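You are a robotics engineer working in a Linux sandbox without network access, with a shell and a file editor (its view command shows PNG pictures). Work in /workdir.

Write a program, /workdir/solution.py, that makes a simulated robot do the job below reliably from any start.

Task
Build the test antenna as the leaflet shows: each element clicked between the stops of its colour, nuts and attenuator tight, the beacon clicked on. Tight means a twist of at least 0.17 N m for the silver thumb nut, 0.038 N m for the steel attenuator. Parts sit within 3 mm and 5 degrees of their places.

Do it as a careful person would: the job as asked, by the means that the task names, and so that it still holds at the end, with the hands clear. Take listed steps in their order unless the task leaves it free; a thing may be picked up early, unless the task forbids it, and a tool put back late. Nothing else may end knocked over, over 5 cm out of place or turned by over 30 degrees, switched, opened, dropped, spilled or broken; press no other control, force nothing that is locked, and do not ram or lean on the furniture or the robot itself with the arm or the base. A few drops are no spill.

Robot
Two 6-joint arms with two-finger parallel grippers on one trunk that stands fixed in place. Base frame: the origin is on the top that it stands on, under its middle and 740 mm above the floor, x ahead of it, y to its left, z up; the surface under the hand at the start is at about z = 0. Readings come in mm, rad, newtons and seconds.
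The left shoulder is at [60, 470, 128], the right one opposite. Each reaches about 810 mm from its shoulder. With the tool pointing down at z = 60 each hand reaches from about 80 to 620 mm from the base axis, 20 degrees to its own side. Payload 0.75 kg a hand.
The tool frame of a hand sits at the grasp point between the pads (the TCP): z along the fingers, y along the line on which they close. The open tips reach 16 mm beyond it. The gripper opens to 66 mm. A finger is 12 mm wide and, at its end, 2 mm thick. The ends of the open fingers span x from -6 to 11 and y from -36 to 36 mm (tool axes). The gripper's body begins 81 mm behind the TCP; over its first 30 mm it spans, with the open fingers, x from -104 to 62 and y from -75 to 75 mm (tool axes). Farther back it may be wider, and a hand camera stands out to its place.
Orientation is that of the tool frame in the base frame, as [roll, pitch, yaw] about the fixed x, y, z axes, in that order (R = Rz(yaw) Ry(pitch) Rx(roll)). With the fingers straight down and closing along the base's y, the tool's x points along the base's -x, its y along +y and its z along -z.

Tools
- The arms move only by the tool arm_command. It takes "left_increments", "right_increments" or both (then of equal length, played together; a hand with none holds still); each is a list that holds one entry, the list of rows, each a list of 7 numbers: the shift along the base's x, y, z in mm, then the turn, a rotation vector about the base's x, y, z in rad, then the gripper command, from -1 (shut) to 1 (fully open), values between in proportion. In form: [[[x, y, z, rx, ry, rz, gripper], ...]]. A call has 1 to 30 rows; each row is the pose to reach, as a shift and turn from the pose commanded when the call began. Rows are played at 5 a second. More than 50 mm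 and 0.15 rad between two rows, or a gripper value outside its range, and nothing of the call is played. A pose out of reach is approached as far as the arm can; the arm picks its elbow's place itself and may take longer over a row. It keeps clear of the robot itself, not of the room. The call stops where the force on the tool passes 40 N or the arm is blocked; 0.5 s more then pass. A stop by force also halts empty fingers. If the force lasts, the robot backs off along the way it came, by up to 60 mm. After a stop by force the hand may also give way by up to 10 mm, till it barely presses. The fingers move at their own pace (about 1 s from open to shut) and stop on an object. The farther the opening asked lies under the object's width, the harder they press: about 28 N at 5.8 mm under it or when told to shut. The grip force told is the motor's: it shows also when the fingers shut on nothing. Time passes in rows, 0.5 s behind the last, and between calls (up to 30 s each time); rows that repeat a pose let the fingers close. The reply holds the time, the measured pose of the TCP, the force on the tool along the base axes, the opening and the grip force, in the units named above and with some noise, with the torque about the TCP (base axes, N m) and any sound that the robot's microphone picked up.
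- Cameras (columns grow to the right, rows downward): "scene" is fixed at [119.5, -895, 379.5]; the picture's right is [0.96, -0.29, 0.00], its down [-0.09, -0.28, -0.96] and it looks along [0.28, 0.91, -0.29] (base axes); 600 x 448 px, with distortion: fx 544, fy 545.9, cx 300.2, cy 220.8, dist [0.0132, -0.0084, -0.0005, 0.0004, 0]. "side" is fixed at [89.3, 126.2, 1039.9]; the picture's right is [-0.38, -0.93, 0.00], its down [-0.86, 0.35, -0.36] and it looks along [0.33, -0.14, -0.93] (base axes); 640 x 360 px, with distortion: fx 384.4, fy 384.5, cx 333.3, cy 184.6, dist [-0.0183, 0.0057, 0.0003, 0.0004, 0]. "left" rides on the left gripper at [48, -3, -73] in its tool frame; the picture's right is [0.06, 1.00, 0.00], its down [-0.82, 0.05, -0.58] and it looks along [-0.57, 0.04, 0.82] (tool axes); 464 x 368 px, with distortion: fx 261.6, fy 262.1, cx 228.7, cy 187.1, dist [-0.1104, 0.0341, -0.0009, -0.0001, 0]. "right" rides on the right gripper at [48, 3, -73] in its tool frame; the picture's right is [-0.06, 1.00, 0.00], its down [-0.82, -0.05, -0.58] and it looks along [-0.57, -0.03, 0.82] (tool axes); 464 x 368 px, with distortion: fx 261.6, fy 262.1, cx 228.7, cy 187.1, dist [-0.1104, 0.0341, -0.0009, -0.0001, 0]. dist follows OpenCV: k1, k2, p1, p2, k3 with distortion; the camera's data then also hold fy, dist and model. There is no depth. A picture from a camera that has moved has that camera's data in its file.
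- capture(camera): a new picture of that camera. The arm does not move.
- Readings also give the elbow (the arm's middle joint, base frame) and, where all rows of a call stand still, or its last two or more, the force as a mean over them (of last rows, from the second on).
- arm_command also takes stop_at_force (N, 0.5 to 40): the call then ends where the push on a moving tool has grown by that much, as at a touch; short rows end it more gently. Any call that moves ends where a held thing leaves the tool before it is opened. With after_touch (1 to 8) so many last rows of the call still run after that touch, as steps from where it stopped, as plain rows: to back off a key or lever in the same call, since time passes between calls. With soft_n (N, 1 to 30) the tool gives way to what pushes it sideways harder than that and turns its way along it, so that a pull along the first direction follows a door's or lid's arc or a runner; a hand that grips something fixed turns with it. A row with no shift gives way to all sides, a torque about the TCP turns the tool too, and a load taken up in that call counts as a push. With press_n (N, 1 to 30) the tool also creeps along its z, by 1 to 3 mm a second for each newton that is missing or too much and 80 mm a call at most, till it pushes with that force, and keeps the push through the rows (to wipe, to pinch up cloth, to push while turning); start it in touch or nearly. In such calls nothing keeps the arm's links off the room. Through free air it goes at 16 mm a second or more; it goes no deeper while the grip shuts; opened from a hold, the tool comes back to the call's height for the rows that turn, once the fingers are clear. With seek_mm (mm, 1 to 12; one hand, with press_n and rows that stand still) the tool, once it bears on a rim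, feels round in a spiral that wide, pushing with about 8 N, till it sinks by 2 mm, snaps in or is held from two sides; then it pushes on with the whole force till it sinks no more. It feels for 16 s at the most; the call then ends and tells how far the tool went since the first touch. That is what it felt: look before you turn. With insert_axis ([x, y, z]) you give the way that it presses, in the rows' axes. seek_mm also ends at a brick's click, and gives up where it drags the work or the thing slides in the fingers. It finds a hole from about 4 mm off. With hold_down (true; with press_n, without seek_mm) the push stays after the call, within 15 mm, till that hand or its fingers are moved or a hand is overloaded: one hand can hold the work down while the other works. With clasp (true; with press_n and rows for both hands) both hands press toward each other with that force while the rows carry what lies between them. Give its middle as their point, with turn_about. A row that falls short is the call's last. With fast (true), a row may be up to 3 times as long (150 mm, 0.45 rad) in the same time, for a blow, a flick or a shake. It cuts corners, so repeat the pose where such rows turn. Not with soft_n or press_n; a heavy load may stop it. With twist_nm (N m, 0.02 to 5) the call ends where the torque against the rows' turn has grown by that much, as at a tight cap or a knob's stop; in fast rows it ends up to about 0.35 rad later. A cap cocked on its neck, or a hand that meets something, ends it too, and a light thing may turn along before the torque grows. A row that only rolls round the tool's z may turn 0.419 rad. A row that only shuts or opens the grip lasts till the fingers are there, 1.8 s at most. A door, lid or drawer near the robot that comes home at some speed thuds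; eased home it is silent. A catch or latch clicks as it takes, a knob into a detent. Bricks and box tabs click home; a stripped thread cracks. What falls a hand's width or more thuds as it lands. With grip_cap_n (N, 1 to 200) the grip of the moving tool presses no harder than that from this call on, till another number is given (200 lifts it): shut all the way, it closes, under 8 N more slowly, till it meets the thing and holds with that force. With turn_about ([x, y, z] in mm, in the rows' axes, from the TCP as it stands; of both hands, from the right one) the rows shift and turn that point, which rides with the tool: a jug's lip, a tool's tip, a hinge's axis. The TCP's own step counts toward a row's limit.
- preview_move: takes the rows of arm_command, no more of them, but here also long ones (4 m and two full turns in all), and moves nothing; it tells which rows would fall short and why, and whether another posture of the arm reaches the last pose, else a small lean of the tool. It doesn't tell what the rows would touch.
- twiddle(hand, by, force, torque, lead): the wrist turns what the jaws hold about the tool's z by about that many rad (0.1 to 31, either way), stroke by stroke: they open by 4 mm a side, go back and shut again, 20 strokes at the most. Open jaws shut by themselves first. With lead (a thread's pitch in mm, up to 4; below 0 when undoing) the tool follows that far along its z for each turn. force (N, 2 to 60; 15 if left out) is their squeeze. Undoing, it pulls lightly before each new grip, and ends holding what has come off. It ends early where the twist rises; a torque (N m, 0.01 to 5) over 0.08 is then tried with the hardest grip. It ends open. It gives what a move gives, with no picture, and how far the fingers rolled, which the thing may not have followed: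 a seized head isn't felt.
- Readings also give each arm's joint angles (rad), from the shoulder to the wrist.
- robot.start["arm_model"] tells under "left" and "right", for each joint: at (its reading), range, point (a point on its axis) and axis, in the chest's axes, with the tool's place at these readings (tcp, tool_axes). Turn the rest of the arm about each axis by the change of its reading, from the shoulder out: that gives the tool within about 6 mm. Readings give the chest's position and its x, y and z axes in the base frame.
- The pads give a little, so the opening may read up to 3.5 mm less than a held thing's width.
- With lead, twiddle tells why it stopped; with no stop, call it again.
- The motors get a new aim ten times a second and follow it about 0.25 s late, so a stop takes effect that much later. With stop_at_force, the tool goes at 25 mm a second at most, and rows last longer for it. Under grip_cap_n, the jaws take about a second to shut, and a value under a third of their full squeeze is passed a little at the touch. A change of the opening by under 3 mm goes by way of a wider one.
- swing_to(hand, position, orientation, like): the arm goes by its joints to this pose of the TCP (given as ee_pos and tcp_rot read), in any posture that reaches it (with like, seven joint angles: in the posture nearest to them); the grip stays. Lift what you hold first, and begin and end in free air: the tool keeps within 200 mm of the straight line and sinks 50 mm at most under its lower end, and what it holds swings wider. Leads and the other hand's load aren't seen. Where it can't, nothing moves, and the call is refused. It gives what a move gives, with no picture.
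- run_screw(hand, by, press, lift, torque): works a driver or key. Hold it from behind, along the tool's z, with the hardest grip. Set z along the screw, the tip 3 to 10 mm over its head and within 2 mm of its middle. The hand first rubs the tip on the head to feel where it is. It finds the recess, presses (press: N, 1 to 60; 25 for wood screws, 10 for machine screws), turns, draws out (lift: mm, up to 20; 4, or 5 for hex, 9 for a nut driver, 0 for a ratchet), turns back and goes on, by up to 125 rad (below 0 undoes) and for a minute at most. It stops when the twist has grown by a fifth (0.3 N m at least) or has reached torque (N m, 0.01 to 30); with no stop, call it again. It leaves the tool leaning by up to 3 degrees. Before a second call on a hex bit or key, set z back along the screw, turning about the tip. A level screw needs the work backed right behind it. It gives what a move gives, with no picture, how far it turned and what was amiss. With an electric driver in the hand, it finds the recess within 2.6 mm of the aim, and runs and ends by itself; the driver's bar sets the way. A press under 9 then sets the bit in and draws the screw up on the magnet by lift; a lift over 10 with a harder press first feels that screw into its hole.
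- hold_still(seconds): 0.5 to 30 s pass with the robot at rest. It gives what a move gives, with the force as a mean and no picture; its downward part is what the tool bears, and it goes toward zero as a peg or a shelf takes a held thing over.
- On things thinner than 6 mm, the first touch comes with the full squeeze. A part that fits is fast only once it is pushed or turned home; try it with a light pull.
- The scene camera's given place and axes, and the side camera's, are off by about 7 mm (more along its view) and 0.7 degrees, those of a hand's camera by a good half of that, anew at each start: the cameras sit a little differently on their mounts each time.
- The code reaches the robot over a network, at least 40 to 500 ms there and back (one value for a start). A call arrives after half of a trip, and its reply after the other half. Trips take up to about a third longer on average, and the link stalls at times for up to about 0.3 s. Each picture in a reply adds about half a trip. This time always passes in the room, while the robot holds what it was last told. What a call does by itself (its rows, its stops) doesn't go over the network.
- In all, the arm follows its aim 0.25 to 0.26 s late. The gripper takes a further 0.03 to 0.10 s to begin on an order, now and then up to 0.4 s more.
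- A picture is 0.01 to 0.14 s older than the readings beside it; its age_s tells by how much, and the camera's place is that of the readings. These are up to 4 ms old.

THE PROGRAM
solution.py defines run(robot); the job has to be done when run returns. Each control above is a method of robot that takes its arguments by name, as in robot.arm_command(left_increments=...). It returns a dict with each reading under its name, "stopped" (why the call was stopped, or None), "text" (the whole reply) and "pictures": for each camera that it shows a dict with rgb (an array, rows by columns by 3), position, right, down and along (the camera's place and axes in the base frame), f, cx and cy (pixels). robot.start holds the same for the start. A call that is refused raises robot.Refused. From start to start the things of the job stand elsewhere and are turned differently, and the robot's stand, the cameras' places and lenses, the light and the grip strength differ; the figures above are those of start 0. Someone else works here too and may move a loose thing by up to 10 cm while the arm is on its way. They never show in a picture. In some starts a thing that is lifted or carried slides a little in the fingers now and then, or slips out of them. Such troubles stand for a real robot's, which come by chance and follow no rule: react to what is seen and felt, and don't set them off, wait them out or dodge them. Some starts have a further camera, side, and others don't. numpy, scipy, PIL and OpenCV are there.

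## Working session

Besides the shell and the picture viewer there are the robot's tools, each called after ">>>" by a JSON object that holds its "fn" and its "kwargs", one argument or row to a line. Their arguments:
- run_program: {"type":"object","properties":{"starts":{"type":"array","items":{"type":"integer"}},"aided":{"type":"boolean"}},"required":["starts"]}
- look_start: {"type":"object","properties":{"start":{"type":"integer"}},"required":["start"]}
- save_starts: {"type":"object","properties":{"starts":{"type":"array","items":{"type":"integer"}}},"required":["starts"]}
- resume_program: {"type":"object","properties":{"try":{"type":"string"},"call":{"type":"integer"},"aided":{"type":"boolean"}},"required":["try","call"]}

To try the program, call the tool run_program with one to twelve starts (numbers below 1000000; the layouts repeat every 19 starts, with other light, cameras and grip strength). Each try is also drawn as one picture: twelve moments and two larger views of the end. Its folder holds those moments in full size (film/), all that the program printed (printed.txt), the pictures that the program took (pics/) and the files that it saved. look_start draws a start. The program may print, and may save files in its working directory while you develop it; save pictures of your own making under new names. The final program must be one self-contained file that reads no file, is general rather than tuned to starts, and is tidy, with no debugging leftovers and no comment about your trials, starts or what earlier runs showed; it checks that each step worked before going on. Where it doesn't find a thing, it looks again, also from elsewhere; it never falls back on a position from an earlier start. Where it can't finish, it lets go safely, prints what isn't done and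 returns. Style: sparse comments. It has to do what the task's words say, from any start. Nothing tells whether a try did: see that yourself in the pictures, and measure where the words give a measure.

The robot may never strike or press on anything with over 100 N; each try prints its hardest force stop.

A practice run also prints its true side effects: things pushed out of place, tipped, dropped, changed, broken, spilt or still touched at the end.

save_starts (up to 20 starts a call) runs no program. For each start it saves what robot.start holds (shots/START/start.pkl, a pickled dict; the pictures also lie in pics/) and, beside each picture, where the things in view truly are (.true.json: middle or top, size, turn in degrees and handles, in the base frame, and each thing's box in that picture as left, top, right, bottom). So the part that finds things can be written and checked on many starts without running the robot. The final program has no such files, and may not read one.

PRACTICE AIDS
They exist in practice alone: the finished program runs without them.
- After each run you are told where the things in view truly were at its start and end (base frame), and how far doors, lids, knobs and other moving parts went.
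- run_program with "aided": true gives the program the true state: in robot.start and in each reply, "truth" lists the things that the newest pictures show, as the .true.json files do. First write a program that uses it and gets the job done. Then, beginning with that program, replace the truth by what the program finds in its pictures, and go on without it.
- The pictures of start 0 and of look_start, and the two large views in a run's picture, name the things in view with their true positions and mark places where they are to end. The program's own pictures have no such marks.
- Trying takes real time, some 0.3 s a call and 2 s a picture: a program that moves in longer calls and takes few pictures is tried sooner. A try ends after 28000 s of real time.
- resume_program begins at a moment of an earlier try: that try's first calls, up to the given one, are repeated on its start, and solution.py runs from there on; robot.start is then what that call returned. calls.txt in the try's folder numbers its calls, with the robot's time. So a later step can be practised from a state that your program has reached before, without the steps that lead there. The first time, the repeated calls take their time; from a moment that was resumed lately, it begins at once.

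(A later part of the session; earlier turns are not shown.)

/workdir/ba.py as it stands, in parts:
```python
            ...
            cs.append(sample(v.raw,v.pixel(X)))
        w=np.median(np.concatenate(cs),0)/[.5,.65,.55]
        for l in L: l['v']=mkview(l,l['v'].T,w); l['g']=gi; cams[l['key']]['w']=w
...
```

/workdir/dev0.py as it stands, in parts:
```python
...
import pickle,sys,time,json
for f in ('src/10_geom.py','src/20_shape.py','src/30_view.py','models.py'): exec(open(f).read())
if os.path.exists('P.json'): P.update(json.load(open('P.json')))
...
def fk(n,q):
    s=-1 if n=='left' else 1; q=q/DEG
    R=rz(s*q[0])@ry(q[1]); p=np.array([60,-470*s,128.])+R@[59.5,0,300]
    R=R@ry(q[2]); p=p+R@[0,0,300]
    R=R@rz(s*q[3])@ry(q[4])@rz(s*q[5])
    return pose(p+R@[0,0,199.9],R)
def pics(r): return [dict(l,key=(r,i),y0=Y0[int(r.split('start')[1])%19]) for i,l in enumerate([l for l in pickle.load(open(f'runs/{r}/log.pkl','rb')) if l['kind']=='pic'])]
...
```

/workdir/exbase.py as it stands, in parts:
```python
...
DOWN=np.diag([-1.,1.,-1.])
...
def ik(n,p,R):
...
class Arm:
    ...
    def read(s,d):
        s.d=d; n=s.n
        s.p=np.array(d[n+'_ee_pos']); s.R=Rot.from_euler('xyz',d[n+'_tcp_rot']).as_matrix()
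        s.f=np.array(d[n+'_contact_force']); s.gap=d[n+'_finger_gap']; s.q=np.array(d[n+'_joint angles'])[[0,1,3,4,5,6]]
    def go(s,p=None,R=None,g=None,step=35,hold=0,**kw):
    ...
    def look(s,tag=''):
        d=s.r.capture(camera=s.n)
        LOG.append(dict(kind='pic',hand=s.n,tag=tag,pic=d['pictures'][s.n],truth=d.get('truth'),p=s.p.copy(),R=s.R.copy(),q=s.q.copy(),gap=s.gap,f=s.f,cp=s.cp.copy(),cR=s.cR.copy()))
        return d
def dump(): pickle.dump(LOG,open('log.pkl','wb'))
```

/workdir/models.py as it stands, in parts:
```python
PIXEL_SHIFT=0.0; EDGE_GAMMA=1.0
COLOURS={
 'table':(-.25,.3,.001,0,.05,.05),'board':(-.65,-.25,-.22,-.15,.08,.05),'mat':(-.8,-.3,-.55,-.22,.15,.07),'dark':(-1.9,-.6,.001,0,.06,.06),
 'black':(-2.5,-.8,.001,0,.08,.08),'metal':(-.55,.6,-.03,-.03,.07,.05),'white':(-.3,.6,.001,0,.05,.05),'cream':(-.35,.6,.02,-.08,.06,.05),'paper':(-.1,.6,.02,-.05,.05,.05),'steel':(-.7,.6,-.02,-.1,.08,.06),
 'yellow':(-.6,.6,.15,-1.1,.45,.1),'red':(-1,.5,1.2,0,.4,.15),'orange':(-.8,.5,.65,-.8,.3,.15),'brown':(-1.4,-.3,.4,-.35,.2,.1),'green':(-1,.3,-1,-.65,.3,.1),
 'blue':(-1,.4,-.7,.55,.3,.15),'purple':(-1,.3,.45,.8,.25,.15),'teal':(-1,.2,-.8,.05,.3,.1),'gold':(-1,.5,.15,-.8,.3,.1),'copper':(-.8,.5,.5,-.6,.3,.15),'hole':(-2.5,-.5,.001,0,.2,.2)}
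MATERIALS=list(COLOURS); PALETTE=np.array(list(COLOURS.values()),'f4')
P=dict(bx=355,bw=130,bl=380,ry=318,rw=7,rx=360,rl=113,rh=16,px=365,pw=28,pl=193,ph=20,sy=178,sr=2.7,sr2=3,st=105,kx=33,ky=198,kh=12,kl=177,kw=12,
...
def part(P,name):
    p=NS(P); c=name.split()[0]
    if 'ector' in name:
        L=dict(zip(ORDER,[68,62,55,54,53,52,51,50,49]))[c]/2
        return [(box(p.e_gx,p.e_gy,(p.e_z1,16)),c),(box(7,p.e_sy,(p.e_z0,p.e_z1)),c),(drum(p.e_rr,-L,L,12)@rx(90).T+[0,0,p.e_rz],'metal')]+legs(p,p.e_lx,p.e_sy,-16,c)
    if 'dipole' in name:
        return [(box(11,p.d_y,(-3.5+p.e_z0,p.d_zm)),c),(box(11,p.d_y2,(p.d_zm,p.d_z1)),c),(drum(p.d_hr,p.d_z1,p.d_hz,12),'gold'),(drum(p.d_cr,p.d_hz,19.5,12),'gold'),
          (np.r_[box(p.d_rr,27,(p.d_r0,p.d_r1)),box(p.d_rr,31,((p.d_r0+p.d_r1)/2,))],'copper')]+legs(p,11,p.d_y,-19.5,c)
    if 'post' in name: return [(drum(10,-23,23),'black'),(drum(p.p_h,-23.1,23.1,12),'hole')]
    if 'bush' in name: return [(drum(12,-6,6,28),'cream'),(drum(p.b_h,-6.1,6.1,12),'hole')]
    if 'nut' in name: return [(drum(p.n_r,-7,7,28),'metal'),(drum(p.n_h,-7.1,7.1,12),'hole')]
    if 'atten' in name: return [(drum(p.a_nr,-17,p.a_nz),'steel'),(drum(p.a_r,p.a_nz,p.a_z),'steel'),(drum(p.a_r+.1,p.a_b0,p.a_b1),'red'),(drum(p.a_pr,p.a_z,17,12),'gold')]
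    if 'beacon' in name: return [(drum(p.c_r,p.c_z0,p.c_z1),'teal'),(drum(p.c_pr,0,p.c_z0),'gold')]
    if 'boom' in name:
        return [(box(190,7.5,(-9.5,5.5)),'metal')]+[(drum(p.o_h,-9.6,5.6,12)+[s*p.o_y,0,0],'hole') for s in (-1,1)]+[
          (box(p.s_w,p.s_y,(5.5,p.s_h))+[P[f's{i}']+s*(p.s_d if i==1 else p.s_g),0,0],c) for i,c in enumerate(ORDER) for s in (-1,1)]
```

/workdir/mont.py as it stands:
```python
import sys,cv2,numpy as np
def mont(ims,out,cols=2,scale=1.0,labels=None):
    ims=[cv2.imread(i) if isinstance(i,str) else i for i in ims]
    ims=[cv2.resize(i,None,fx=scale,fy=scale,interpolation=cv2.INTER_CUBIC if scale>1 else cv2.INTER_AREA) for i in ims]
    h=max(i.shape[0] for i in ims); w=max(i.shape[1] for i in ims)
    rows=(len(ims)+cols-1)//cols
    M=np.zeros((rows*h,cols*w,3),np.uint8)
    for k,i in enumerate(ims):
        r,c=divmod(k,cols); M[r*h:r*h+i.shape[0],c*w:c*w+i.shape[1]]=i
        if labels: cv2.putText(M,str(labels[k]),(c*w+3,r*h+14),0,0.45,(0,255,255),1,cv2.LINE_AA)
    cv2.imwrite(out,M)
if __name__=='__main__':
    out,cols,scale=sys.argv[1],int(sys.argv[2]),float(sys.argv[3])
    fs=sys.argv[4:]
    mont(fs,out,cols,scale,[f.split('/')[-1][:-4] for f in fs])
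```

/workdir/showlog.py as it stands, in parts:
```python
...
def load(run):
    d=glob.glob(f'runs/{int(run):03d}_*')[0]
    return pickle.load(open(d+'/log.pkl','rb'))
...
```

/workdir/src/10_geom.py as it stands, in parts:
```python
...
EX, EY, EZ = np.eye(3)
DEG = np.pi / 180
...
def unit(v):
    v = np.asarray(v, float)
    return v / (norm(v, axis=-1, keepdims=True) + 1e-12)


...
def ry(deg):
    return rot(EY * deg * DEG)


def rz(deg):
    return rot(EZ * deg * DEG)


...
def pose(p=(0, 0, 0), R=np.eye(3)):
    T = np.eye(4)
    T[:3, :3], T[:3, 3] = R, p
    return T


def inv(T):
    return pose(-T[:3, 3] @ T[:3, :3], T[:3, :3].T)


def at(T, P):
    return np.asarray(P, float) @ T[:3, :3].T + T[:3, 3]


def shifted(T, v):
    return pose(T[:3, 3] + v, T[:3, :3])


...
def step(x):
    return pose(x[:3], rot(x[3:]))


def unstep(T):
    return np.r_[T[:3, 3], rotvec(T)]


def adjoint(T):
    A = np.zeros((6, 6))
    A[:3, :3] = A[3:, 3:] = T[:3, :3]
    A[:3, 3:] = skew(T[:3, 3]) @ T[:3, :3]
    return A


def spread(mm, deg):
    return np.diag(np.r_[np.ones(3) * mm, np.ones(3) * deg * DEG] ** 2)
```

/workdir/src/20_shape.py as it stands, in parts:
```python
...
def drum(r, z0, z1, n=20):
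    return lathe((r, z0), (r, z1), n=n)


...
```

View /workdir/v/a.png

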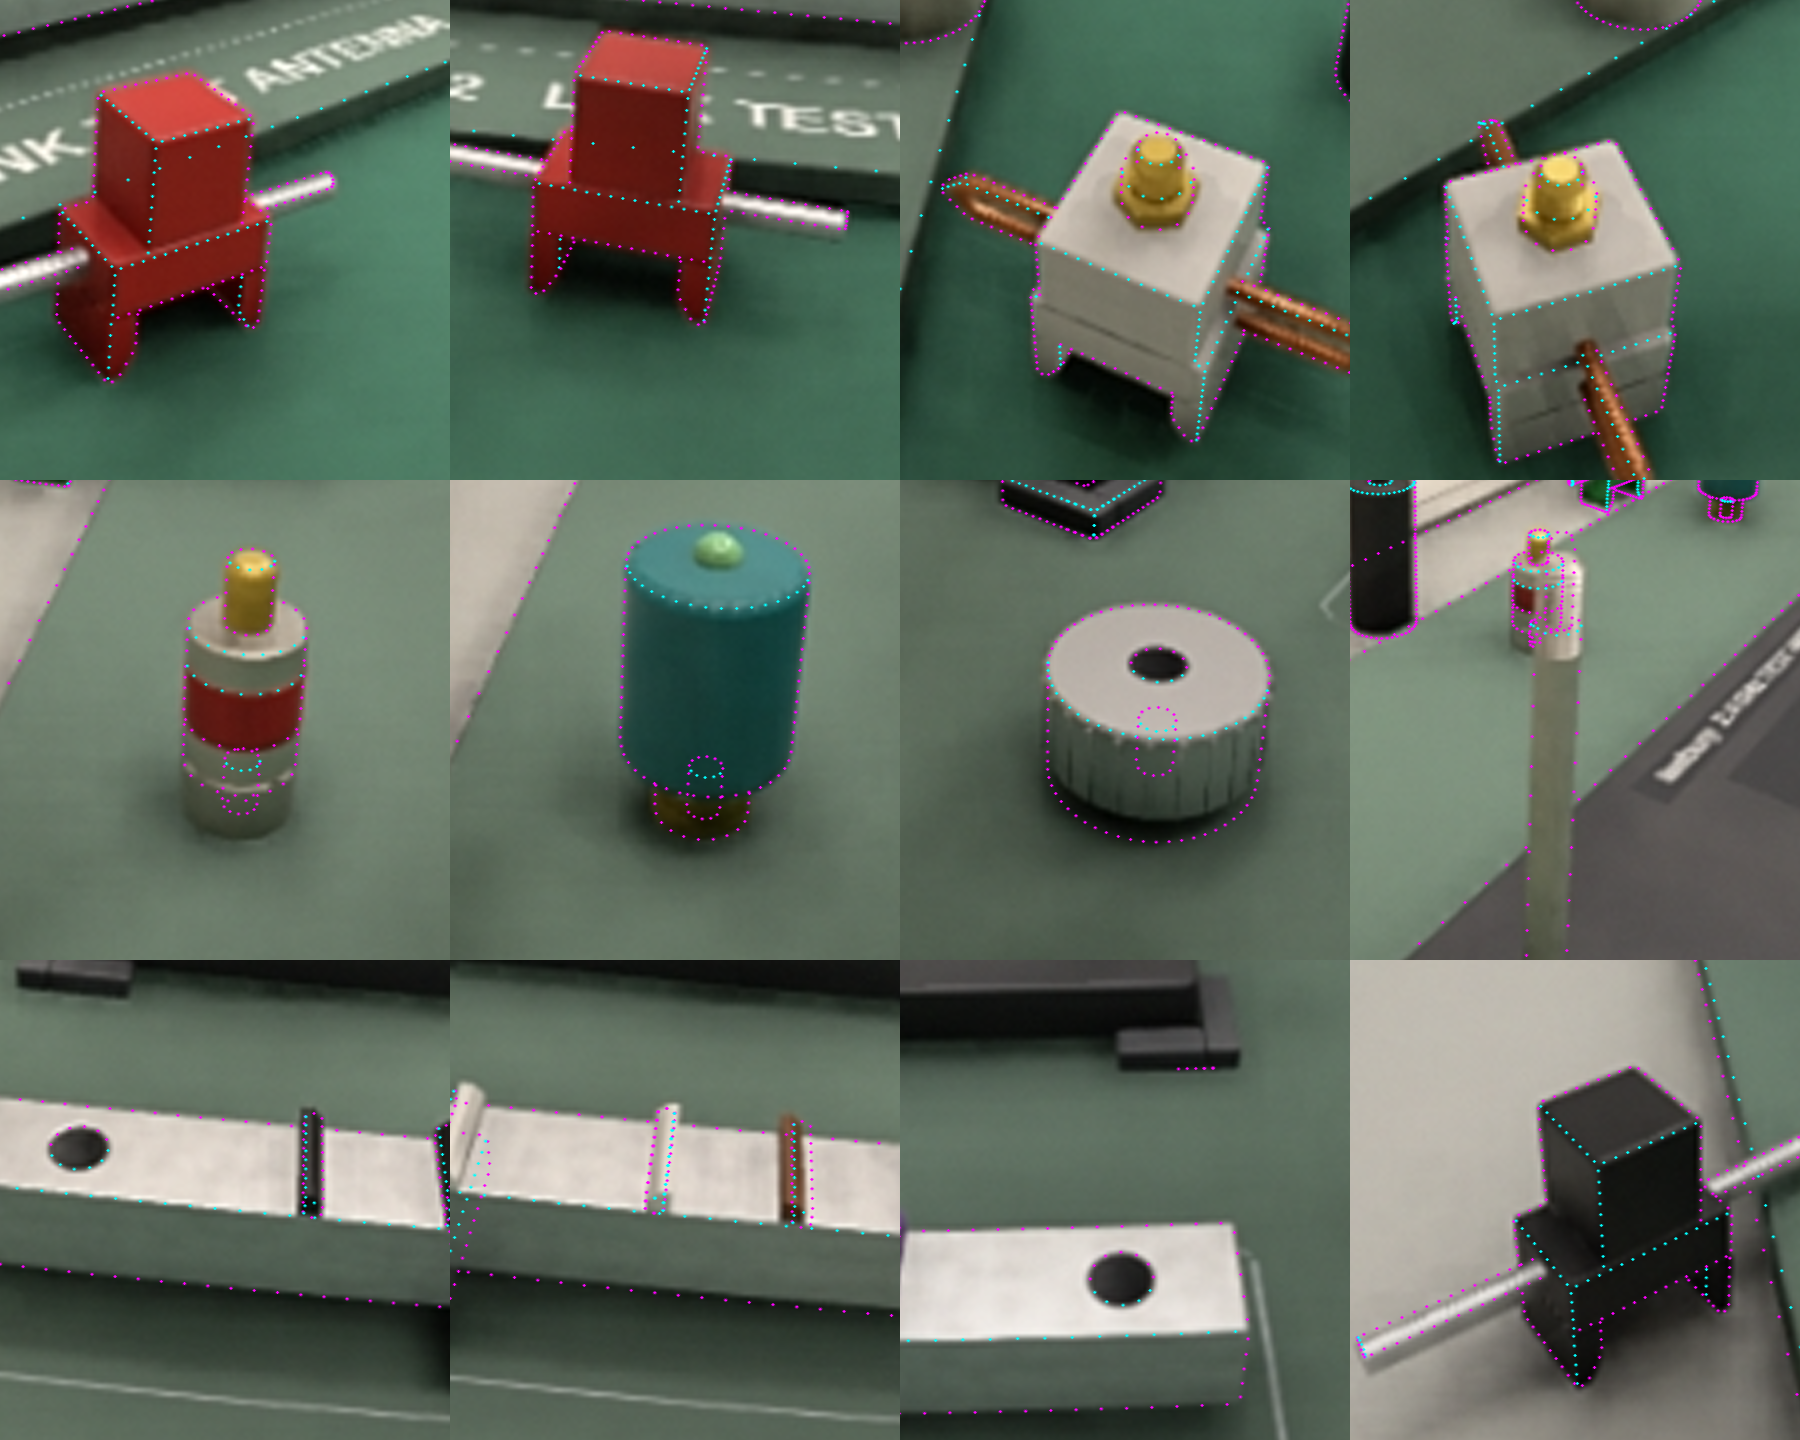

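```bash
cd /workdir; python3 - <<'E'
import json,re
P=json.load(open('P.json'))
P.update(s1=-105,s_d=12.7,s2=-64,s3=-30,s4=4,s5=38,s6=72,sr2=3,a_nr=6.5,n_z=-4,d_hr=4.8,d_hz=12.5,d_cr=3,d_r0=-2,d_r1=5,e_rr=1.6,e_rz=-2.5,e_ly2=10,a_b0=-4,a_b1=5,s_h=9)
json.dump(P,open('P.json','w'))
s=open('models.py').read()
s=s.replace("(drum(p.n_r,-7,7,28),'metal'),","(drum(p.n_r,p.n_z,7,28),'metal'),(drum(7,-7,p.n_z,12),'metal'),")
s=re.sub(r"COLOURS=\{.*?\}\n","""COLOURS={
 'table':(-.25,.3,.01,-.03,.05,.05),'board':(-.7,-.15,-.16,-.1,.05,.04),'mat':(-.7,-.15,-.43,-.15,.1,.05),'dark':(-1.9,-.6,.001,.01,.06,.05),
 'black':(-2.5,-.8,-.01,-.03,.08,.08),'metal':(-.7,.6,-.03,-.02,.09,.04),'white':(-.6,.6,-.01,-.05,.05,.05),'cream':(-.6,.6,.01,-.07,.08,.04),'paper':(-.1,.6,.02,-.04,.04,.04),'steel':(-.8,.6,-.02,-.1,.08,.05),
 'yellow':(-.6,.6,.12,-1.05,.4,.08),'red':(-1,.5,1.05,-.1,.35,.1),'orange':(-.85,.5,.6,-.8,.3,.12),'brown':(-1.5,-.3,.42,-.3,.17,.08),'green':(-1,.3,-.85,-.6,.3,.08),
 'blue':(-1,.4,-.55,.5,.25,.1),'purple':(-1.2,.3,.42,.65,.25,.1),'teal':(-1.2,.1,-.7,0,.25,.08),'gold':(-1,.5,.13,-.65,.25,.08),'copper':(-.8,.5,.45,-.5,.3,.12),'hole':(-2.6,-.5,.001,0,.2,.2)}
""",s,flags=re.S)
open('models.py','w').write(s)
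s=open('ba.py').read().replace("[.5,.65,.55]","[.547,.65,.588]"); open('ba.py','w').write(s)
E
python3 ba.py "(4,3,3,2.5)"; cat > armfit.py <<'E'
from dev0 import *
from scipy.optimize import least_squares
cams=pickle.load(open('cams1.pkl','rb'))
def chain(n,q):
    s=-1 if n=='left' else 1; q=q/DEG
    o=np.array([60,-470*s,128.]); R0=rz(s*q[0]); R1=R0@ry(q[1]); e=o+R1@[59.5,0,300]; R2=R1@ry(q[2]); w=e+R2@[0,0,300]; R3=R2@rz(s*q[3]); R4=R3@ry(q[4]); R5=R4@rz(s*q[5])
    return np.array([o,o,e,w,w,w]),np.array([s*EZ,R0[:,1],R0[:,1],s*R2[:,2],R3[:,1],s*R4[:,2]]),pose(w+R5@[0,0,199.9],R5)
def grav(n,q):
    O,A,T=chain(n,q); t=np.zeros(6)
    for m,c,k in ((.8,.3*O[1]+.7*O[2],2),(.85,.4*O[2]+.6*O[3],3),(.9,at(T,[-12,0,-125]),6)):
        t[:k]+=(np.cross(c-O[:k],[0,0,-9.81e-3*m])*A[:k]).sum(1)
    return t
if __name__=='__main__':
 for runs in (['006_start1','005_start1'],['006_start18'],['006_start23'],['006_start101']):
  LL=sum(map(pics,runs),[])
  for h in ('left','right'):
    L=[dict(l,**cams[l['key']]) for l in LL if l['hand']==h]; K=pose([0,L[0]['y0'],0]); M=L[0]['M']
    for l in L: l['q']=ik(h,l['p'],l['R']); l['t']=grav(h,l['q']); l['W']=np.linalg.cholesky(np.linalg.inv(np.linalg.inv(l['H'])*2+spread(.3,.08))).T
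    def err(x,l): return unstep(inv(inv(K)@fk(h,l['q']+(x[:6]+x[12:18]*l['t']+x[18:24]*np.tanh(l['t']/.05))*DEG)@M@step(np.r_[x[6:9],x[9:12]*DEG]))@l['T'])
    for nm,pr in (('off',[1e-3]*12),('sag',[1]*6+[1e-3]*6),('sag+bl',[1]*12)):
        f=lambda x:np.concatenate([l['W']@err(x,l) for l in L]+[x/np.array([3]*6+[4]*3+[2]*3+pr)])
        r=least_squares(f,np.zeros(24),loss='soft_l1',f_scale=2,x_scale='jac',max_nfev=15); x=r.x; E=np.array([err(x,l) for l in L])/[1,1,1,DEG,DEG,DEG]
        print(runs[0][4:],h,nm,'cost/n %.1f'%(r.cost/len(L)),'med',np.median(abs(E),0),*([x[:6],x[6:12],x[13:18],x[21:]] if nm=='sag+bl' else []))
E
python3 armfit.py
```

```text
4 rms 0.381 inl 0.521
3 rms 0.371 inl 0.527
3 rms 0.368 inl 0.528
2.5 rms 0.363 inl 0.53
bx=355.03 bw=129.94 bl=379.91 ry=320.31 rw=6.99 rx=361.11 rl=112.69 rh=17.35 px=365.56 pw=27.81 pl=191.80 ph=21.43 sy=176.24 sr=2.91 sr2=2.82 st=103.45 kx=34.48 ky=198.56 kh=12.53 kl=178.04 kw=13.96 mx=-9.51 my0=-145.22 my1=342.27 mz=0.30 ax=357.32 a0=0.15 a1=-72.01 a2=-98.00 aw=4.43 ah=13.25 gr=2.51 gh=15.06 gy=60.13 ty=120.15 tw=3.71 tl=16.80 lx=526.14 ly=203.12 lz=8.53 la=29.90 e_sy=11.31 e_gy=6.80 e_gx=6.78 e_z1=0.59 e_z0=-6.36 e_ly=7.70 e_ly2=10.00 e_lz=-12.00 e_lx=6.82 e_rz=-1.72 e_rr=1.17 d_y=11.27 d_y2=9.96 d_z1=10.43 d_z0=-9.50 d_zm=-0.26 d_hr=4.36 d_hz=14.29 d_cr=2.70 d_r0=-7.15 d_r1=0.29 d_rr=0.88 p_h=3.39 b_h=3.37 n_h=3.15 n_r=12.34 o_h=3.70 o_y=176.20 s_w=1.30 s_g=9.00 s_d=12.72 s_h=8.57 s_y=7.45 a_r=6.81 a_z=8.69 a_b0=-3.48 a_b1=3.87 a_pr=2.64 a_nr=6.89 a_nz=-9.85 c_r=10.69 c_z0=10.02 c_z1=35.10 c_pr=6.16 s0=-138.22 s1=-102.48 s2=-64.02 s3=-30.02 s4=4.03 s5=38.01 s6=72.02 s7=106.05 s8=140.16 n_z=-3.33
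start1 left off cost/n 20.5 med [0.64 0.72 0.73 0.06 0.13 0.16]
start1 left sag cost/n 19.6 med [0.76 0.59 0.52 0.09 0.12 0.16]
start1 left sag+bl cost/n 19.5 med [0.75 0.57 0.5  0.1  0.11 0.16] [ 0.63 -0.49  0.67 -0.59 -1.69  1.26] [ 4.12 -5.5  -5.62 -0.25  0.75 -1.13] [ 0.05 -0.1   0.13 -0.28  0.  ] [-0.08  0.08  0.04]
start1 right off cost/n 34.2 med [1.71 0.77 0.8  0.17 0.16 0.12]
start1 right sag cost/n 32.5 med [1.65 1.04 0.68 0.19 0.14 0.09]
start1 right sag+bl cost/n 32.4 med [1.69 1.03 0.58 0.18 0.15 0.11] [-0.31  1.14 -0.17 -0.73  1.1  -0.66] [ 0.98 -0.81  1.64  0.07  0.26 -0.42] [-0.09 -0.   -0.33 -0.21 -0.01] [ 0.06 -0.09 -0.3 ]
start18 left off cost/n 10.2 med [1.41 0.42 0.81 0.07 0.2  0.12]
start18 left sag cost/n 9.2 med [1.18 0.57 0.71 0.06 0.15 0.11]
start18 left sag+bl cost/n 9.1 med [1.31 0.53 0.64 0.07 0.12 0.1 ] [-0.2   1.32 -1.14 -1.08  2.09  0.21] [-1.44 -2.39 -5.62 -0.33  0.13  0.35] [-0.07  0.04 -0.69  0.05  0.01] [ 0.15 -0.1   0.16]
start18 right off cost/n 16.7 med [0.76 0.51 0.3  0.08 0.13 0.13]
start18 right sag cost/n 16.4 med [0.68 0.4  0.45 0.08 0.14 0.1 ]
start18 right sag+bl cost/n 16.4 med [0.66 0.36 0.45 0.06 0.16 0.09] [-0.72 -0.17 -0.03  1.85  0.22 -1.56] [ 0.34  1.19 -5.65  0.33  0.49 -0.57] [-0.01  0.02  0.09 -0.16  0.02] [0.09 0.01 0.38]
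start23 left off cost/n 5.2 med [0.88 0.26 0.42 0.11 0.07 0.07]
start23 left sag cost/n 4.3 med [0.96 0.28 0.37 0.14 0.1  0.08]
start23 left sag+bl cost/n 4.3 med [1.02 0.29 0.34 0.14 0.08 0.07] [ 1.02  1.16 -0.18 -3.5   1.11 -1.14] [ 0.59 -0.81 -1.53 -0.51 -0.47  0.12] [-0.04 -0.21 -0.99 -0.04 -0.  ] [ 0.08 -0.   -0.01]
start23 right off cost/n 16.3 med [1.19 0.6  1.02 0.09 0.18 0.15]
start23 right sag cost/n 15.3 med [1.2  0.58 0.65 0.07 0.17 0.14]
start23 right sag+bl cost/n 15.1 med [1.38 0.6  0.64 0.08 0.17 0.13] [-1.6   1.17 -0.47  1.94  2.6   0.8 ] [ 1.24  2.61 -1.1   0.19  0.13  0.22] [-0.08 -0.04  0.05  0.62 -0.  ] [ 0.08 -0.14 -0.04]
start101 left off cost/n 19.2 med [1.95 0.92 1.02 0.12 0.27 0.2 ]
start101 left sag cost/n 18.0 med [1.91 0.62 1.04 0.12 0.2  0.2 ]
start101 left sag+bl cost/n 17.0 med [2.03 0.69 0.89 0.1  0.22 0.17] [-2.09  1.39 -1.55  3.03  3.14 -3.31] [  3.14   2.66 -10.6    0.21  -0.83   0.23] [-0.08  0.2  -0.82  0.7  -0.01] [ 0.25 -0.37 -0.18]
start101 right off cost/n 40.2 med [1.51 1.77 2.1  0.22 0.37 0.16]
start101 right sag cost/n 35.6 med [1.46 0.94 0.9  0.49 0.23 0.11]
start101 right sag+bl cost/n 35.0 med [1.45 0.8  0.98 0.4  0.3  0.12] [ 0.27 -2.85 -0.7   2.42 -3.25 -1.32] [ 0.76  3.51  2.27 -0.    0.18 -0.79] [ 0.18  0.62  1.9  -1.57  0.06] [-0.29  0.16  1.63]
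```

```bash
cd /workdir; cat > armfit2.py <<'E'
from armfit import *
def feats(h,l,x,M):
    O,A,T=chain(h,l['q']+x[:6]*DEG); T=shifted(T,x[12:15]); O=O+x[12:15]; C=T@M@step(np.r_[x[6:9],x[9:12]*DEG]); Ad=adjoint(inv(C))
    Jq=Ad@np.r_[np.cross(O,A).T,A.T]*DEG; tr=lambda v:Ad@np.r_[v,0,0,0]; ro=lambda o,a:Ad@np.r_[np.cross(o,a),a]*DEG
    F=dict(base=np.c_[Jq,np.diag([1,1,1,DEG,DEG,DEG]),Ad[:,:3]],sag=Jq*l['t']*.5,blg=Jq*np.tanh(l['t']/.05)*.3,bld=Jq*np.sign(l['dq'])*.3,
      tilt=np.c_[ro(O[0],EX),ro(O[0],EY)],link=np.c_[tr(unit(O[2]-O[1])),tr(unit(O[3]-O[2]))]*3,gear=Jq*(l['q']-l['qm']),
      harm=np.c_[Jq*np.sin(l['q']),Jq*np.cos(l['q'])]*.5,harm2=np.c_[Jq*np.sin(2*l['q']),Jq*np.cos(2*l['q'])]*.3)
    return C,F
tot={}
for runs in (['006_start1','005_start1'],['006_start18'],['006_start23'],['006_start101']):
  LL=sum(map(pics,runs),[])
  for h in ('left','right'):
    L=[dict(l,**cams[l['key']]) for l in LL if l['hand']==h]; K=pose([0,L[0]['y0'],0]); M=L[0]['M']
    for l in L: l['q']=ik(h,l['p'],l['R']); l['dq']=ik(h,l['cp'],l['cR'])-l['q']; l['t']=grav(h,l['q']); l['W']=np.linalg.cholesky(np.linalg.inv(np.linalg.inv(l['H'])*2+spread(.2,.05))).T
    for i,l in enumerate(L): l['qm']=np.mean([l['q'] for l in L],0); l['dq']=l['q']-L[i-1]['q']
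    for keys in ([],['sag'],['blg'],['bld'],['tilt'],['link'],['gear'],['harm'],['harm2'],['sag','blg'],['sag','blg','bld'],['sag','blg','link'],['sag','blg','tilt'],['sag','blg','harm'],['sag','blg','bld','tilt','link']):
        x=np.zeros(15); rw=np.ones(len(L))
        for it in range(5):
            Js=[];rs=[]
            for l,w in zip(L,rw):
                C,F=feats(h,l,x,M); Js.append(w*l['W']@np.concatenate([F['base']]+[F[k] for k in keys],1)); rs.append(w*l['W']@(unstep(inv(C)@K@l['T'])+F['base']@x))
            J=np.concatenate(Js); r=np.concatenate(rs); s=np.r_[[2.]*6,[3]*3,[.5]*3,[15]*3,np.ones(J.shape[1]-15)]
            Hh=(J*s).T@(J*s)+np.eye(len(s)); z=np.linalg.solve(Hh,(J*s).T@r); y=z*s; x=y[:15]
            e=((r-J@y).reshape(-1,6)**2).sum(1)/rw**2; rw=(1+e/12)**-.5
        ev=9*np.log(1+e/12).sum()+.5*z@z+.5*np.linalg.slogdet(Hh)[1]; tot.setdefault('+'.join(keys),[]).append(ev)
    print(runs[0][4:],h,y[:6],y[6:12],y[12:15],'\n   sag',y[16:21]*.5,'blg',y[24:27]*.3,'bld',y[27:33]*.3,y[33:],'med chi2',np.median(e).round(1))
for k,v in tot.items(): print(k,np.round(v),np.sum(v).round())
E
python3 armfit2.py
```

```text
start1 left [ 0.05  0.39  0.01 -0.6  -1.78  1.82] [ 6.06 -4.53 -3.98 -0.22 -0.04 -0.33] [-6.65 -0.24  1.33] 
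   sag [0.01 0.02 0.06 0.11 0.02] blg [ 0.04 -0.02  0.16] bld [ 0.    0.02  0.02 -0.    0.   -0.  ] [-0.27 -0.31  0.09  0.42] med chi2 3.7
start1 right [ 0.17 -0.16  0.42 -0.61  1.16 -0.59] [ 2.09 -3.08  3.49  0.12 -0.03 -0.12] [6.79 0.44 0.42] 
   sag [ 0.    0.06  0.01 -0.36 -0.  ] blg [-0.    0.02 -0.04] bld [-0.    0.01  0.02  0.02  0.03  0.01] [-0.08 -0.15  0.22  0.14] med chi2 3.9
start18 left [ 0.46 -0.33  0.08 -1.2   2.09  0.68] [-1.95 -4.   -4.84 -0.39  0.3   0.21] [ 6.39 -0.14 -2.17] 
   sag [ 0.02 -0.03 -0.52  0.35  0.01] blg [ 0.06 -0.08  0.09] bld [ 0.02  0.01  0.03 -0.    0.03 -0.  ] [-0.09  0.29  0.49  0.23] med chi2 2.6
start18 right [-0.55 -0.71 -0.16  1.64  0.26 -1.99] [ 1.07  0.86 -5.14  0.32  0.08 -0.12] [-0.82 -1.67  0.66] 
   sag [ 0.02  0.04 -0.19 -0.07  0.  ] blg [0.02 0.01 0.  ] bld [ 0.01  0.01 -0.01  0.   -0.03  0.02] [ 0.02  0.48 -0.05  0.6 ] med chi2 2.4
start23 left [ 1.04  0.3   0.14 -3.45  0.99 -1.41] [ 0.2  -0.81 -1.22 -0.47 -0.27 -0.09] [ 1.63 -1.55 -1.6 ] 
   sag [ 0.03 -0.08 -0.21 -0.27  0.01] blg [0.04 0.01 0.05] bld [ 0.02 -0.    0.01  0.01 -0.01 -0.01] [-0.16 -0.29  0.2   0.35] med chi2 3.7
start23 right [-0.59 -0.38  0.45  1.99  2.54  1.85] [1.62 0.27 0.15 0.14 0.14 0.19] [ 8.5  -3.2   0.87] 
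   sag [ 0.01 -0.04 -0.07  0.06  0.  ] blg [-0.01 -0.02  0.03] bld [-0.01  0.03  0.01  0.01 -0.01 -0.01] [ 0.01  0.23 -0.05  0.63] med chi2 2.5
start101 left [-0.72 -0.57 -0.1   3.01  3.12 -2.49] [ 1.81 -0.48 -7.85  0.1  -0.4  -0.14] [10.88  4.41  0.51] 
   sag [ 0.04  0.12 -0.22 -0.21 -0.  ] blg [ 0.06 -0.01 -0.  ] bld [ 0.03  0.05  0.02  0.   -0.   -0.02] [-0.24  0.21  0.09  0.77] med chi2 5.2
start101 right [-0.52 -1.1  -0.78  2.11 -2.95 -2.69] [ 0.64  3.05  1.59 -0.27 -0.03 -0.25] [-10.3   -1.87   0.71] 
   sag [ 0.02  0.19 -0.02 -0.1   0.02] blg [ 0.06 -0.04  0.11] bld [ 0.02  0.02  0.    0.01  0.01 -0.01] [-0.16  0.76 -0.06 -0.05] med chi2 12.9
 [364. 350. 155. 213. 128. 144. 181. 317.] 1852.0
sag [367. 357. 159. 217. 132. 148. 183. 315.] 1878.0
blg [370. 355. 158. 217. 133. 147. 182. 313.] 1875.0
bld [374. 366. 161. 223. 141. 159. 185. 321.] 1931.0
tilt [361. 348. 141. 196. 127. 143. 166. 288.] 1771.0
link [357. 354. 151. 212. 129. 143. 180. 318.] 1843.0
gear [372. 365. 160. 222. 135. 155. 183. 322.] 1914.0
harm [371. 363. 158. 219. 135. 153. 180. 316.] 1896.0
harm2 [374. 365. 160. 221. 137. 155. 181. 317.] 1910.0
sag+blg [371. 361. 163. 220. 136. 151. 186. 315.] 1903.0
sag+blg+bld [384. 376. 169. 230. 147. 167. 190. 320.] 1984.0
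sag+blg+link [366. 364. 158. 220. 135. 153. 185. 317.] 1897.0
sag+blg+tilt [368. 359. 150. 206. 136. 151. 174. 293.] 1837.0
sag+blg+harm [379. 371. 164. 226. 142. 160. 187. 319.] 1948.0
sag+blg+bld+tilt+link [373. 376. 158. 220. 149. 166. 182. 309.] 1932.0
```

```bash
cd /workdir; cat exbase.py > solution.py; cat >> solution.py <<'E'
def run(robot):
    R=Arm(robot,'right'); L=Arm(robot,'left')
    def pr(t): print(t,'cp',L.cp,'err',L.p-L.cp,'f',L.f,'gap',L.gap,L.d['time_s'])
    def extra(d): print('   >',[l for l in d['text'].split('\n') if not l.startswith(('left','right','chest','time'))],[k for k in d if not k.startswith(('left_','right_','chest','time'))])
    L.go(hold=1); pr('still')
    L.go([330,90,200],DOWN); R.go([330,-90,260],rz(90)@ry(-70)@DOWN)
    for yaw,g in ((0,1),(90,1),(-90,-.5),(45,0)):
        L.go(R=rz(yaw)@DOWN,g=g,hold=4); L.look('own'); R.read(L.d); R.look('other')
    R.go([300,-300,250],DOWN)
    L.go([330,150,160],DOWN,g=1,hold=2); pr('a')
    rng=np.random.default_rng(0)
    for i in range(30):
        a=[1,3,10][i%3]
        L.go(np.array([330,150,160])+rng.normal(size=3)*a,Rot.from_rotvec(rng.normal(size=3)*a*.004).as_matrix()@DOWN)
    pr('b'); L.go(hold=3); pr('still');
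    L.go([150,150,100],g=-1);L.go([150,150,40],hold=1); pr('over')
    c=L.cp.copy(); d=L.go([150,150,-5],step=3,stop_at_force=6); pr('touch'); extra(d)
    L.go(hold=2); pr('still')
    for i in range(5): L.go(L.cp-[0,0,4],hold=2); pr('push')
    L.go([150,150,30],hold=2); pr('up')
    L.go([150,150,20],hold=2); pr('down')
    d=L.go(hold=14,press_n=10); pr('press'); extra(d)
    L.go(hold=2); pr('still')
    L.go(L.cp+[0,0,30],hold=2); pr('up')
    d=robot.preview_move(left_increments=[[[40,0,0,0,0,0,1],[900,0,0,0,0,0,1]]]); print(d['text'])
    for g in (-.8,-.5,0,.5): L.go(g=g); print(g,L.gap,L.d['time_s'])
    dump()
E
```

```text
(no output)
```

>>> {"fn": "run_program", "kwargs": {
  "starts": [1],
  "aided": true
}}

```text
start 1: the program ran to its end; ended at 82 s after 67 calls; force stops 2, the hardest at 48 N; side effects: none; picture: runs/007_start1/film.png
truly, at the start (base frame, mm): aluminium boom middle [273.0, 40.0, 24.0], turned -90.0 degrees; black post middle [154.0, 259.0, 23.0], turned 96.0 degrees; cream bush middle [237.0, 255.0, 14.0], turned -11.0 degrees; black post middle [502.0, 107.0, 23.0], turned -18.0 degrees; cream bush middle [323.0, -303.0, 14.0], turned -79.0 degrees; silver thumb nut middle [295.0, 276.0, 15.0], turned -90.0 degrees; silver thumb nut middle [295.0, -196.0, 15.0], turned -90.0 degrees; black reflector middle [206.0, -213.0, 16.0], turned 121.0 degrees; white dipole middle [192.0, 312.0, 20.0], turned 70.0 degrees; brown director middle [516.0, -263.0, 16.0], turned 17.0 degrees; red director middle [205.0, 65.0, 16.0], turned -7.0 degrees; orange director middle [473.0, -259.0, 24.0], turned -15.0 degrees; yellow director middle [363.0, 282.0, 24.0], turned -156.0 degrees; green director middle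 [502.0, -24.0, 16.0], turned 172.0 degrees; blue director middle [500.0, 355.0, 16.0], turned 171.0 degrees; purple director middle [365.0, 393.0, 24.0], turned 167.0 degrees
truly, at the end (base frame, mm): aluminium boom middle [273.0, 40.0, 24.0], turned -90.0 degrees; black post middle [154.0, 259.0, 23.0], turned 96.0 degrees; cream bush middle [237.0, 255.0, 14.0], turned -11.0 degrees; black post middle [502.0, 107.0, 23.0], turned -18.0 degrees; cream bush middle [323.0, -303.0, 14.0], turned -79.0 degrees; silver thumb nut middle [295.0, 276.0, 15.0], turned -90.0 degrees; silver thumb nut middle [295.0, -196.0, 15.0], turned -90.0 degrees; black reflector middle [206.0, -213.0, 16.0], turned 121.0 degrees; white dipole middle [192.0, 312.0, 20.0], turned 70.0 degrees; brown director middle [516.0, -263.0, 16.0], turned 17.0 degrees; red director middle [205.0, 65.0, 16.0], turned -7.0 degrees; orange director middle [473.0, -259.0, 24.0], turned -15.0 degrees; yellow director middle [363.0, 282.0, 24.0], turned -156.0 degrees; green director middle [502.0, -24.0, 16.0], turned 172.0 degrees; blue director middle [500.0, 355.0, 16.0], turned 171.0 degrees; purple director middle [365.0, 393.0, 24.0], turned 167.0 degrees
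gap 65.8 1.0
STOP stopped in row 7 (right hand): the force on the tool passed its limit at 40 N (the readings are from after the stop) (hand on the other arm); the commanded pose is now the measured one
a cp [330. 150. 160.] err [-5.2 -0.7  1.1] f [ 6.6 -8.8  1.9] gap 66.1 29.9
b cp [336.13 148.48 145.26] err [-4.63  1.22 17.04] f [ 1.9 -2.2  4.7] gap 66.1 53.8
still cp [336.13 148.48 145.26] err [-4.83  1.02 14.94] f [ 2.6 -1.4  3.6] gap 66.1 55.2
over cp [150. 150.  40.] err [-5. -1. 17.] f [-0.6 -1.8  4.8] gap 0.0 58.2
STOP stopped in row 15 (left hand): the force on the tool changed by as much as was asked; the commanded pose now lies on the row's line, as far along as the tool got
touch cp [144.1 150.   17.7] err [0. 0. 0.] f [0.4 1.5 3.4] gap 0.0 61.9
   > ['stops so far: 1, the hardest at 40 N', "stopped in row 15 (left hand): the force on the tool changed by as much as was asked; the commanded pose now lies on the row's line, as far along as the tool got"] ['stopped', 'text', "left joints allow a turn about the tool's z of", 'stops so far', 'stopped in row 15 (left hand)', 'truth', 'pictures']
still cp [144.1 150.   17.7] err [0. 0. 0.] f [ 0.3  0.2 -0.1] gap 0.0 63.0
push cp [144.1 150.   13.7] err [0.  0.  3.9] f [-0.6  0.9 14. ] gap 0.0 64.2
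push cp [144.1 150.    9.7] err [-0.1  0.   7.9] f [-3.   7.5 24.1] gap 0.0 65.4
push cp [144.1 150.    5.7] err [-0.1  0.  11.9] f [-3.  10.6 30.4] gap 0.0 66.6
STOP stopped in row 3 (left hand): the force on the tool passed its limit at 48 N (the readings are from after the stop); the commanded pose is now the measured one
push cp [144.  148.9  17.6] err [0. 0. 0.] f [ 0.9 -0.7 -0.4] gap 0.0 67.7
push cp [144.  148.9  13.6] err [ 0.3 -0.6  3.9] f [-0.3  1.1  4. ] gap 0.0 68.8
up cp [150. 150.  30.] err [-3.5  4.7 -8.3] f [-0.6  1.5 -6. ] gap 0.0 70.0
down cp [150. 150.  20.] err [-1.9 -1.   1.9] f [ 0.1 -3.1  2.1] gap 0.0 71.2
press cp [150. 150.  20.] err [-1.5 -3.2 -2.6] f [-2.6  1.9 12. ] gap 0.6 74.8
   > ['stops so far: 2, the hardest at 48 N'] ['stopped', 'text', "left joints allow a turn about the tool's z of", 'stops so far', 'truth', 'pictures']
still cp [150. 150.  20.] err [-1.5 -3.2 -2.5] f [-2.6  1.7 10.9] gap 0.3 75.9
up cp [150. 150.  50.] err [ -1.8   4.  -19. ] f [-0.9  0.7 -5.8] gap 0.3 77.1
left hand would fall short: row 2 (row 2: the arm is stretched; short by 469.0 mm and 0.0 rad; no clear posture reaches the last pose from here)
-0.8 5.9 78.8
-0.5 15.8 79.8
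0 33.0 80.7
0.5 48.8 81.7
```

```bash
cd /workdir; python3 - <<'E'
from dev0 import *
r=sorted(os.listdir('runs'))[-1]
L=pics(r)
mont([(255*(L[i]['pic']['rgb'][::-1,::-1,::-1]/255)**.5).astype('u1') for i in (1,3,5,0,4,6)],'v/a.png',3,1.2)
M=[l for l in pickle.load(open(f'runs/{r}/log.pkl','rb')) if l['kind']=='move' and l['hand']=='left']
q0=None
for l in M[6:24]:
    d=l['d']; q=ik('left',d['left_ee_pos'],Rotation.from_euler('xyz',d['left_tcp_rot']).as_matrix()); qc=ik('left',l['cp'],l['cR'])
    if q0 is not None: print((q-q0)/DEG,(qc-q)/DEG,d['left_contact_force'])
    q0=q
E
```

```text
[-0.01 -0.12  0.08  0.03 -0.08 -0.02] [-0.27  0.52 -0.55 -0.72 -0.12  0.7 ] [5.8, -8.3, 2.0]
[-0.68 -0.4   1.2   0.38 -1.39 -0.81] [-0.42  0.47 -0.57 -0.73 -0.34  0.57] [7.3, -8.6, 1.4]
[ 3.35 -3.09  5.86 -0.19 -4.06  2.59] [-0.31  0.73 -0.48 -0.75 -0.56  0.73] [6.5, -7.7, 1.5]
[-2.11  1.14 -5.24 -0.43  4.64 -1.  ] [-0.87  2.89 -2.26 -0.69  0.75 -0.07] [-6.5, 7.1, -3.1]
[-0.5   0.2  -0.31  0.36 -0.12 -0.56] [-0.78  2.6  -1.42 -0.55 -0.41  0.07] [-3.0, 4.8, -1.4]
[ 1.39  0.27 -0.21 -0.45  1.51  2.11] [-0.34  2.41 -1.44 -0.67  0.2   0.54] [-6.1, 8.2, -2.8]
[-0.77  0.1  -0.51 -0.14 -0.15 -1.17] [-0.72  2.29 -1.37 -0.59 -0.39  0.1 ] [-5.8, 6.1, -3.1]
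[-1.4   0.1  -0.44  1.21 -0.01 -0.58] [-0.67  2.68 -1.63 -0.44  0.23  0.12] [-7.1, 7.6, -4.4]
[-2.9   0.12  0.05  1.05 -1.52 -2.91] [-0.64  1.05 -0.06 -0.48 -0.87  0.12] [5.7, -6.7, 2.0]
[ 3.75 -0.06  0.13 -1.69  0.98  2.34] [-0.22  1.9  -0.73 -1.04 -0.13  0.69] [-3.7, 3.6, -2.5]
[ 0.33 -0.   -1.17 -0.02  1.01  0.34] [-0.53  2.29 -1.03 -0.3  -0.11  0.22] [-5.3, 8.5, -4.0]
[-4.7  -0.69  2.57  3.55 -3.64 -3.94] [-0.62  0.41 -0.09 -0.58 -0.83  0.48] [7.2, -7.9, 2.8]
[ 3.86  0.23 -1.48 -3.27  2.71  3.45] [-0.04  2.56 -1.21 -0.9  -0.12  0.8 ] [-6.4, 7.1, -3.4]
[-0.04  0.04  0.69 -0.24 -0.41 -1.1 ] [-0.51  1.38 -0.06 -0.64 -0.58  0.42] [5.4, -5.7, 2.7]
[ 2.66 -0.09  0.21 -3.3   2.2   7.75] [-0.22  0.92 -0.45 -0.6  -0.14  0.71] [4.1, -5.9, 0.2]
[-2.2   0.06 -0.1   3.01 -1.91 -6.28] [-0.55  2.3  -1.22 -0.29 -0.3   0.34] [-3.1, 2.5, 0.5]
[-0.24  0.27  0.07  0.89 -0.57 -0.1 ] [-0.45  2.44 -1.17 -0.44 -0.68  0.61] [-5.2, 6.0, -1.5]
```

View /workdir/v/a.png

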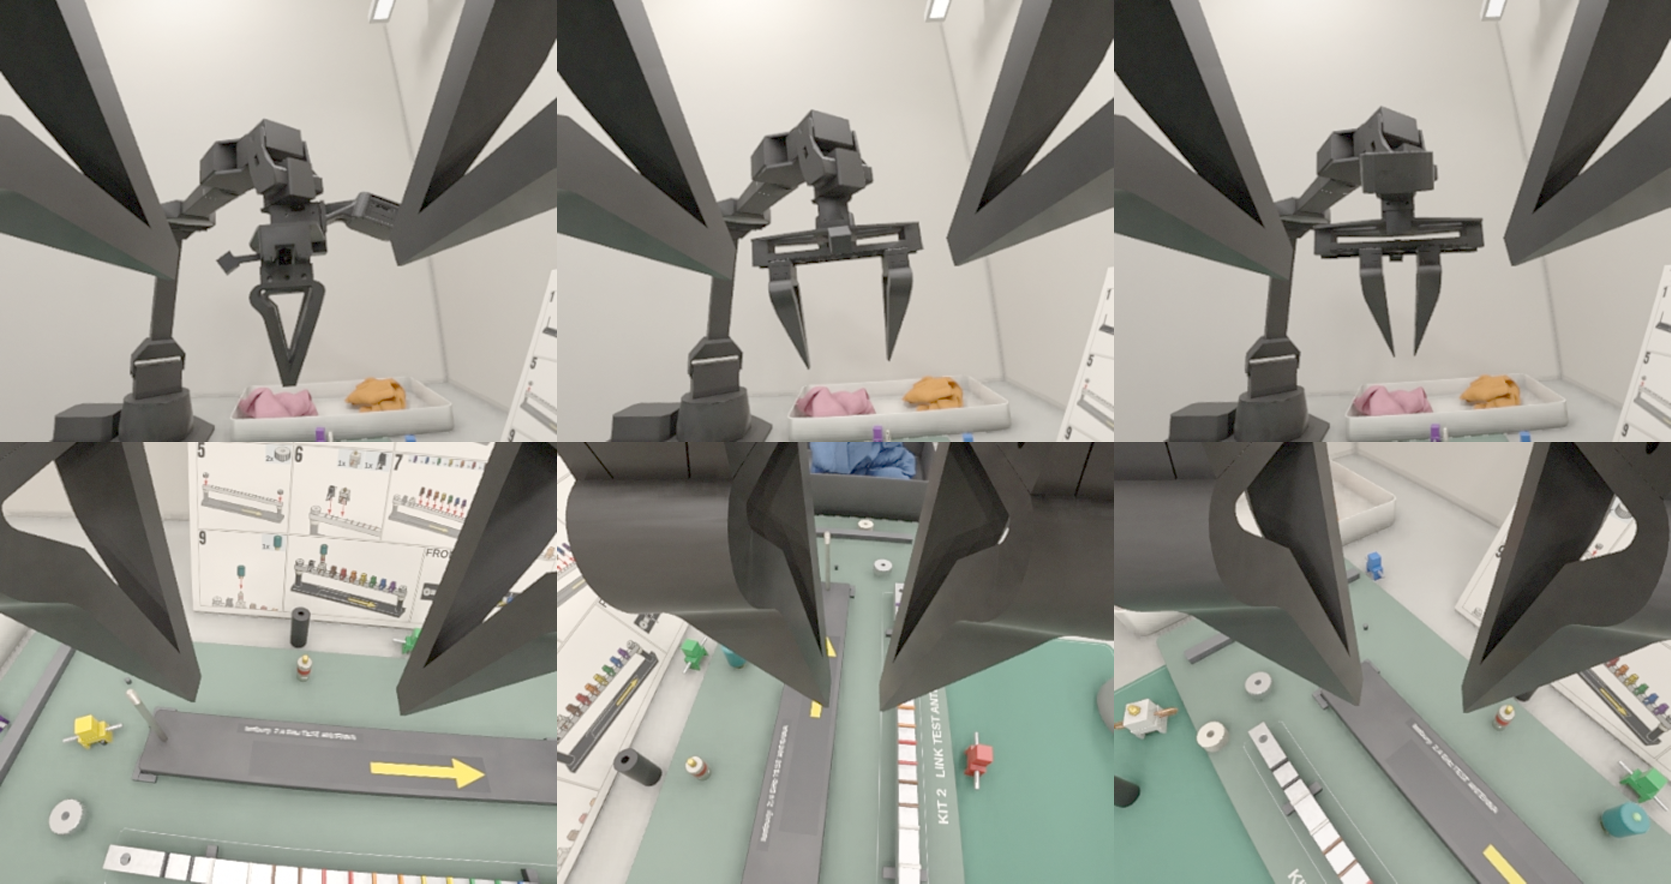

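```bash
cd /workdir; head -c 200 runs/007_start1/printed.txt; cat exbase.py > solution.py; cat >> solution.py <<'E'
def run(robot):
    L=Arm(robot,'left')
    p0=np.array([350,150,150.])
    d=robot.swing_to(hand='left',position=p0.tolist(),orientation=[np.pi,0,np.pi],like=robot.start['left_joint angles']); L.read(d); L.cp=p0; L.cR=DOWN
    q0=ik('left',p0,DOWN)
    def to(a,hold=0):
        p,R=fk('left',q0+np.radians(a)*np.array([1,1,-1,1,1,1])); L.go(p,R,hold=hold)
    to(0); to(0,10)
    for a in list(np.arange(1,9)*.4): to(a)
    to(a);to(a,5);to(a,25)
    for a in list(np.arange(7,-1,-1)*.4): to(a)
    to(a);to(a,5)
    for a in (4,0):
        to(a);to(a);to(a);to(a,10)
    rng=np.random.default_rng(1); a=np.zeros(6)
    for i in range(90):
        a=a*.8+rng.normal(size=6)*[.3,1,.1,2.5][rng.integers(4)]; to(a,[0,0,2,5][rng.integers(4)])
    dump()
E
cat > idn.py <<'E'
from armfit import *
def data(r):
    M=[l for l in pickle.load(open(f'runs/{r}/log.pkl','rb')) if l['kind']=='move' and l['hand']=='left']; out=[]
    for l in M:
        d=l['d']; q=ik('left',d['left_ee_pos'],Rotation.from_euler('xyz',d['left_tcp_rot']).as_matrix()); qc=ik('left',l['cp'],l['cR'])
        O,A,T=chain('left',q); tau=(np.cross(T[:3,3]-O,d['left_contact_force'])*1e-3*A).sum(1)+A@d['left_moment']
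        out.append(np.r_[d['time_s'],qc/DEG,q/DEG,tau])
    return np.array(out)
if __name__=='__main__':
    X=data(sys.argv[1])
    for i,x in enumerate(X[:31]): print('%.1f %.1f'%(x[0],x[1]-X[0,1]),(x[1:7]-x[7:13])*[1,1,-1,1,1,1],x[13:]*[1,1,-1,1,1,1])
E
```

```text
still cp [312.5 278.8 333. ] err [0. 0. 0.] f [ 1.  -0.8  2.3] gap 65.8 1.0
STOP stopped in row 7 (right hand): the force on the tool passed its limit at 40 N (the readings are from after the stop) (h
```

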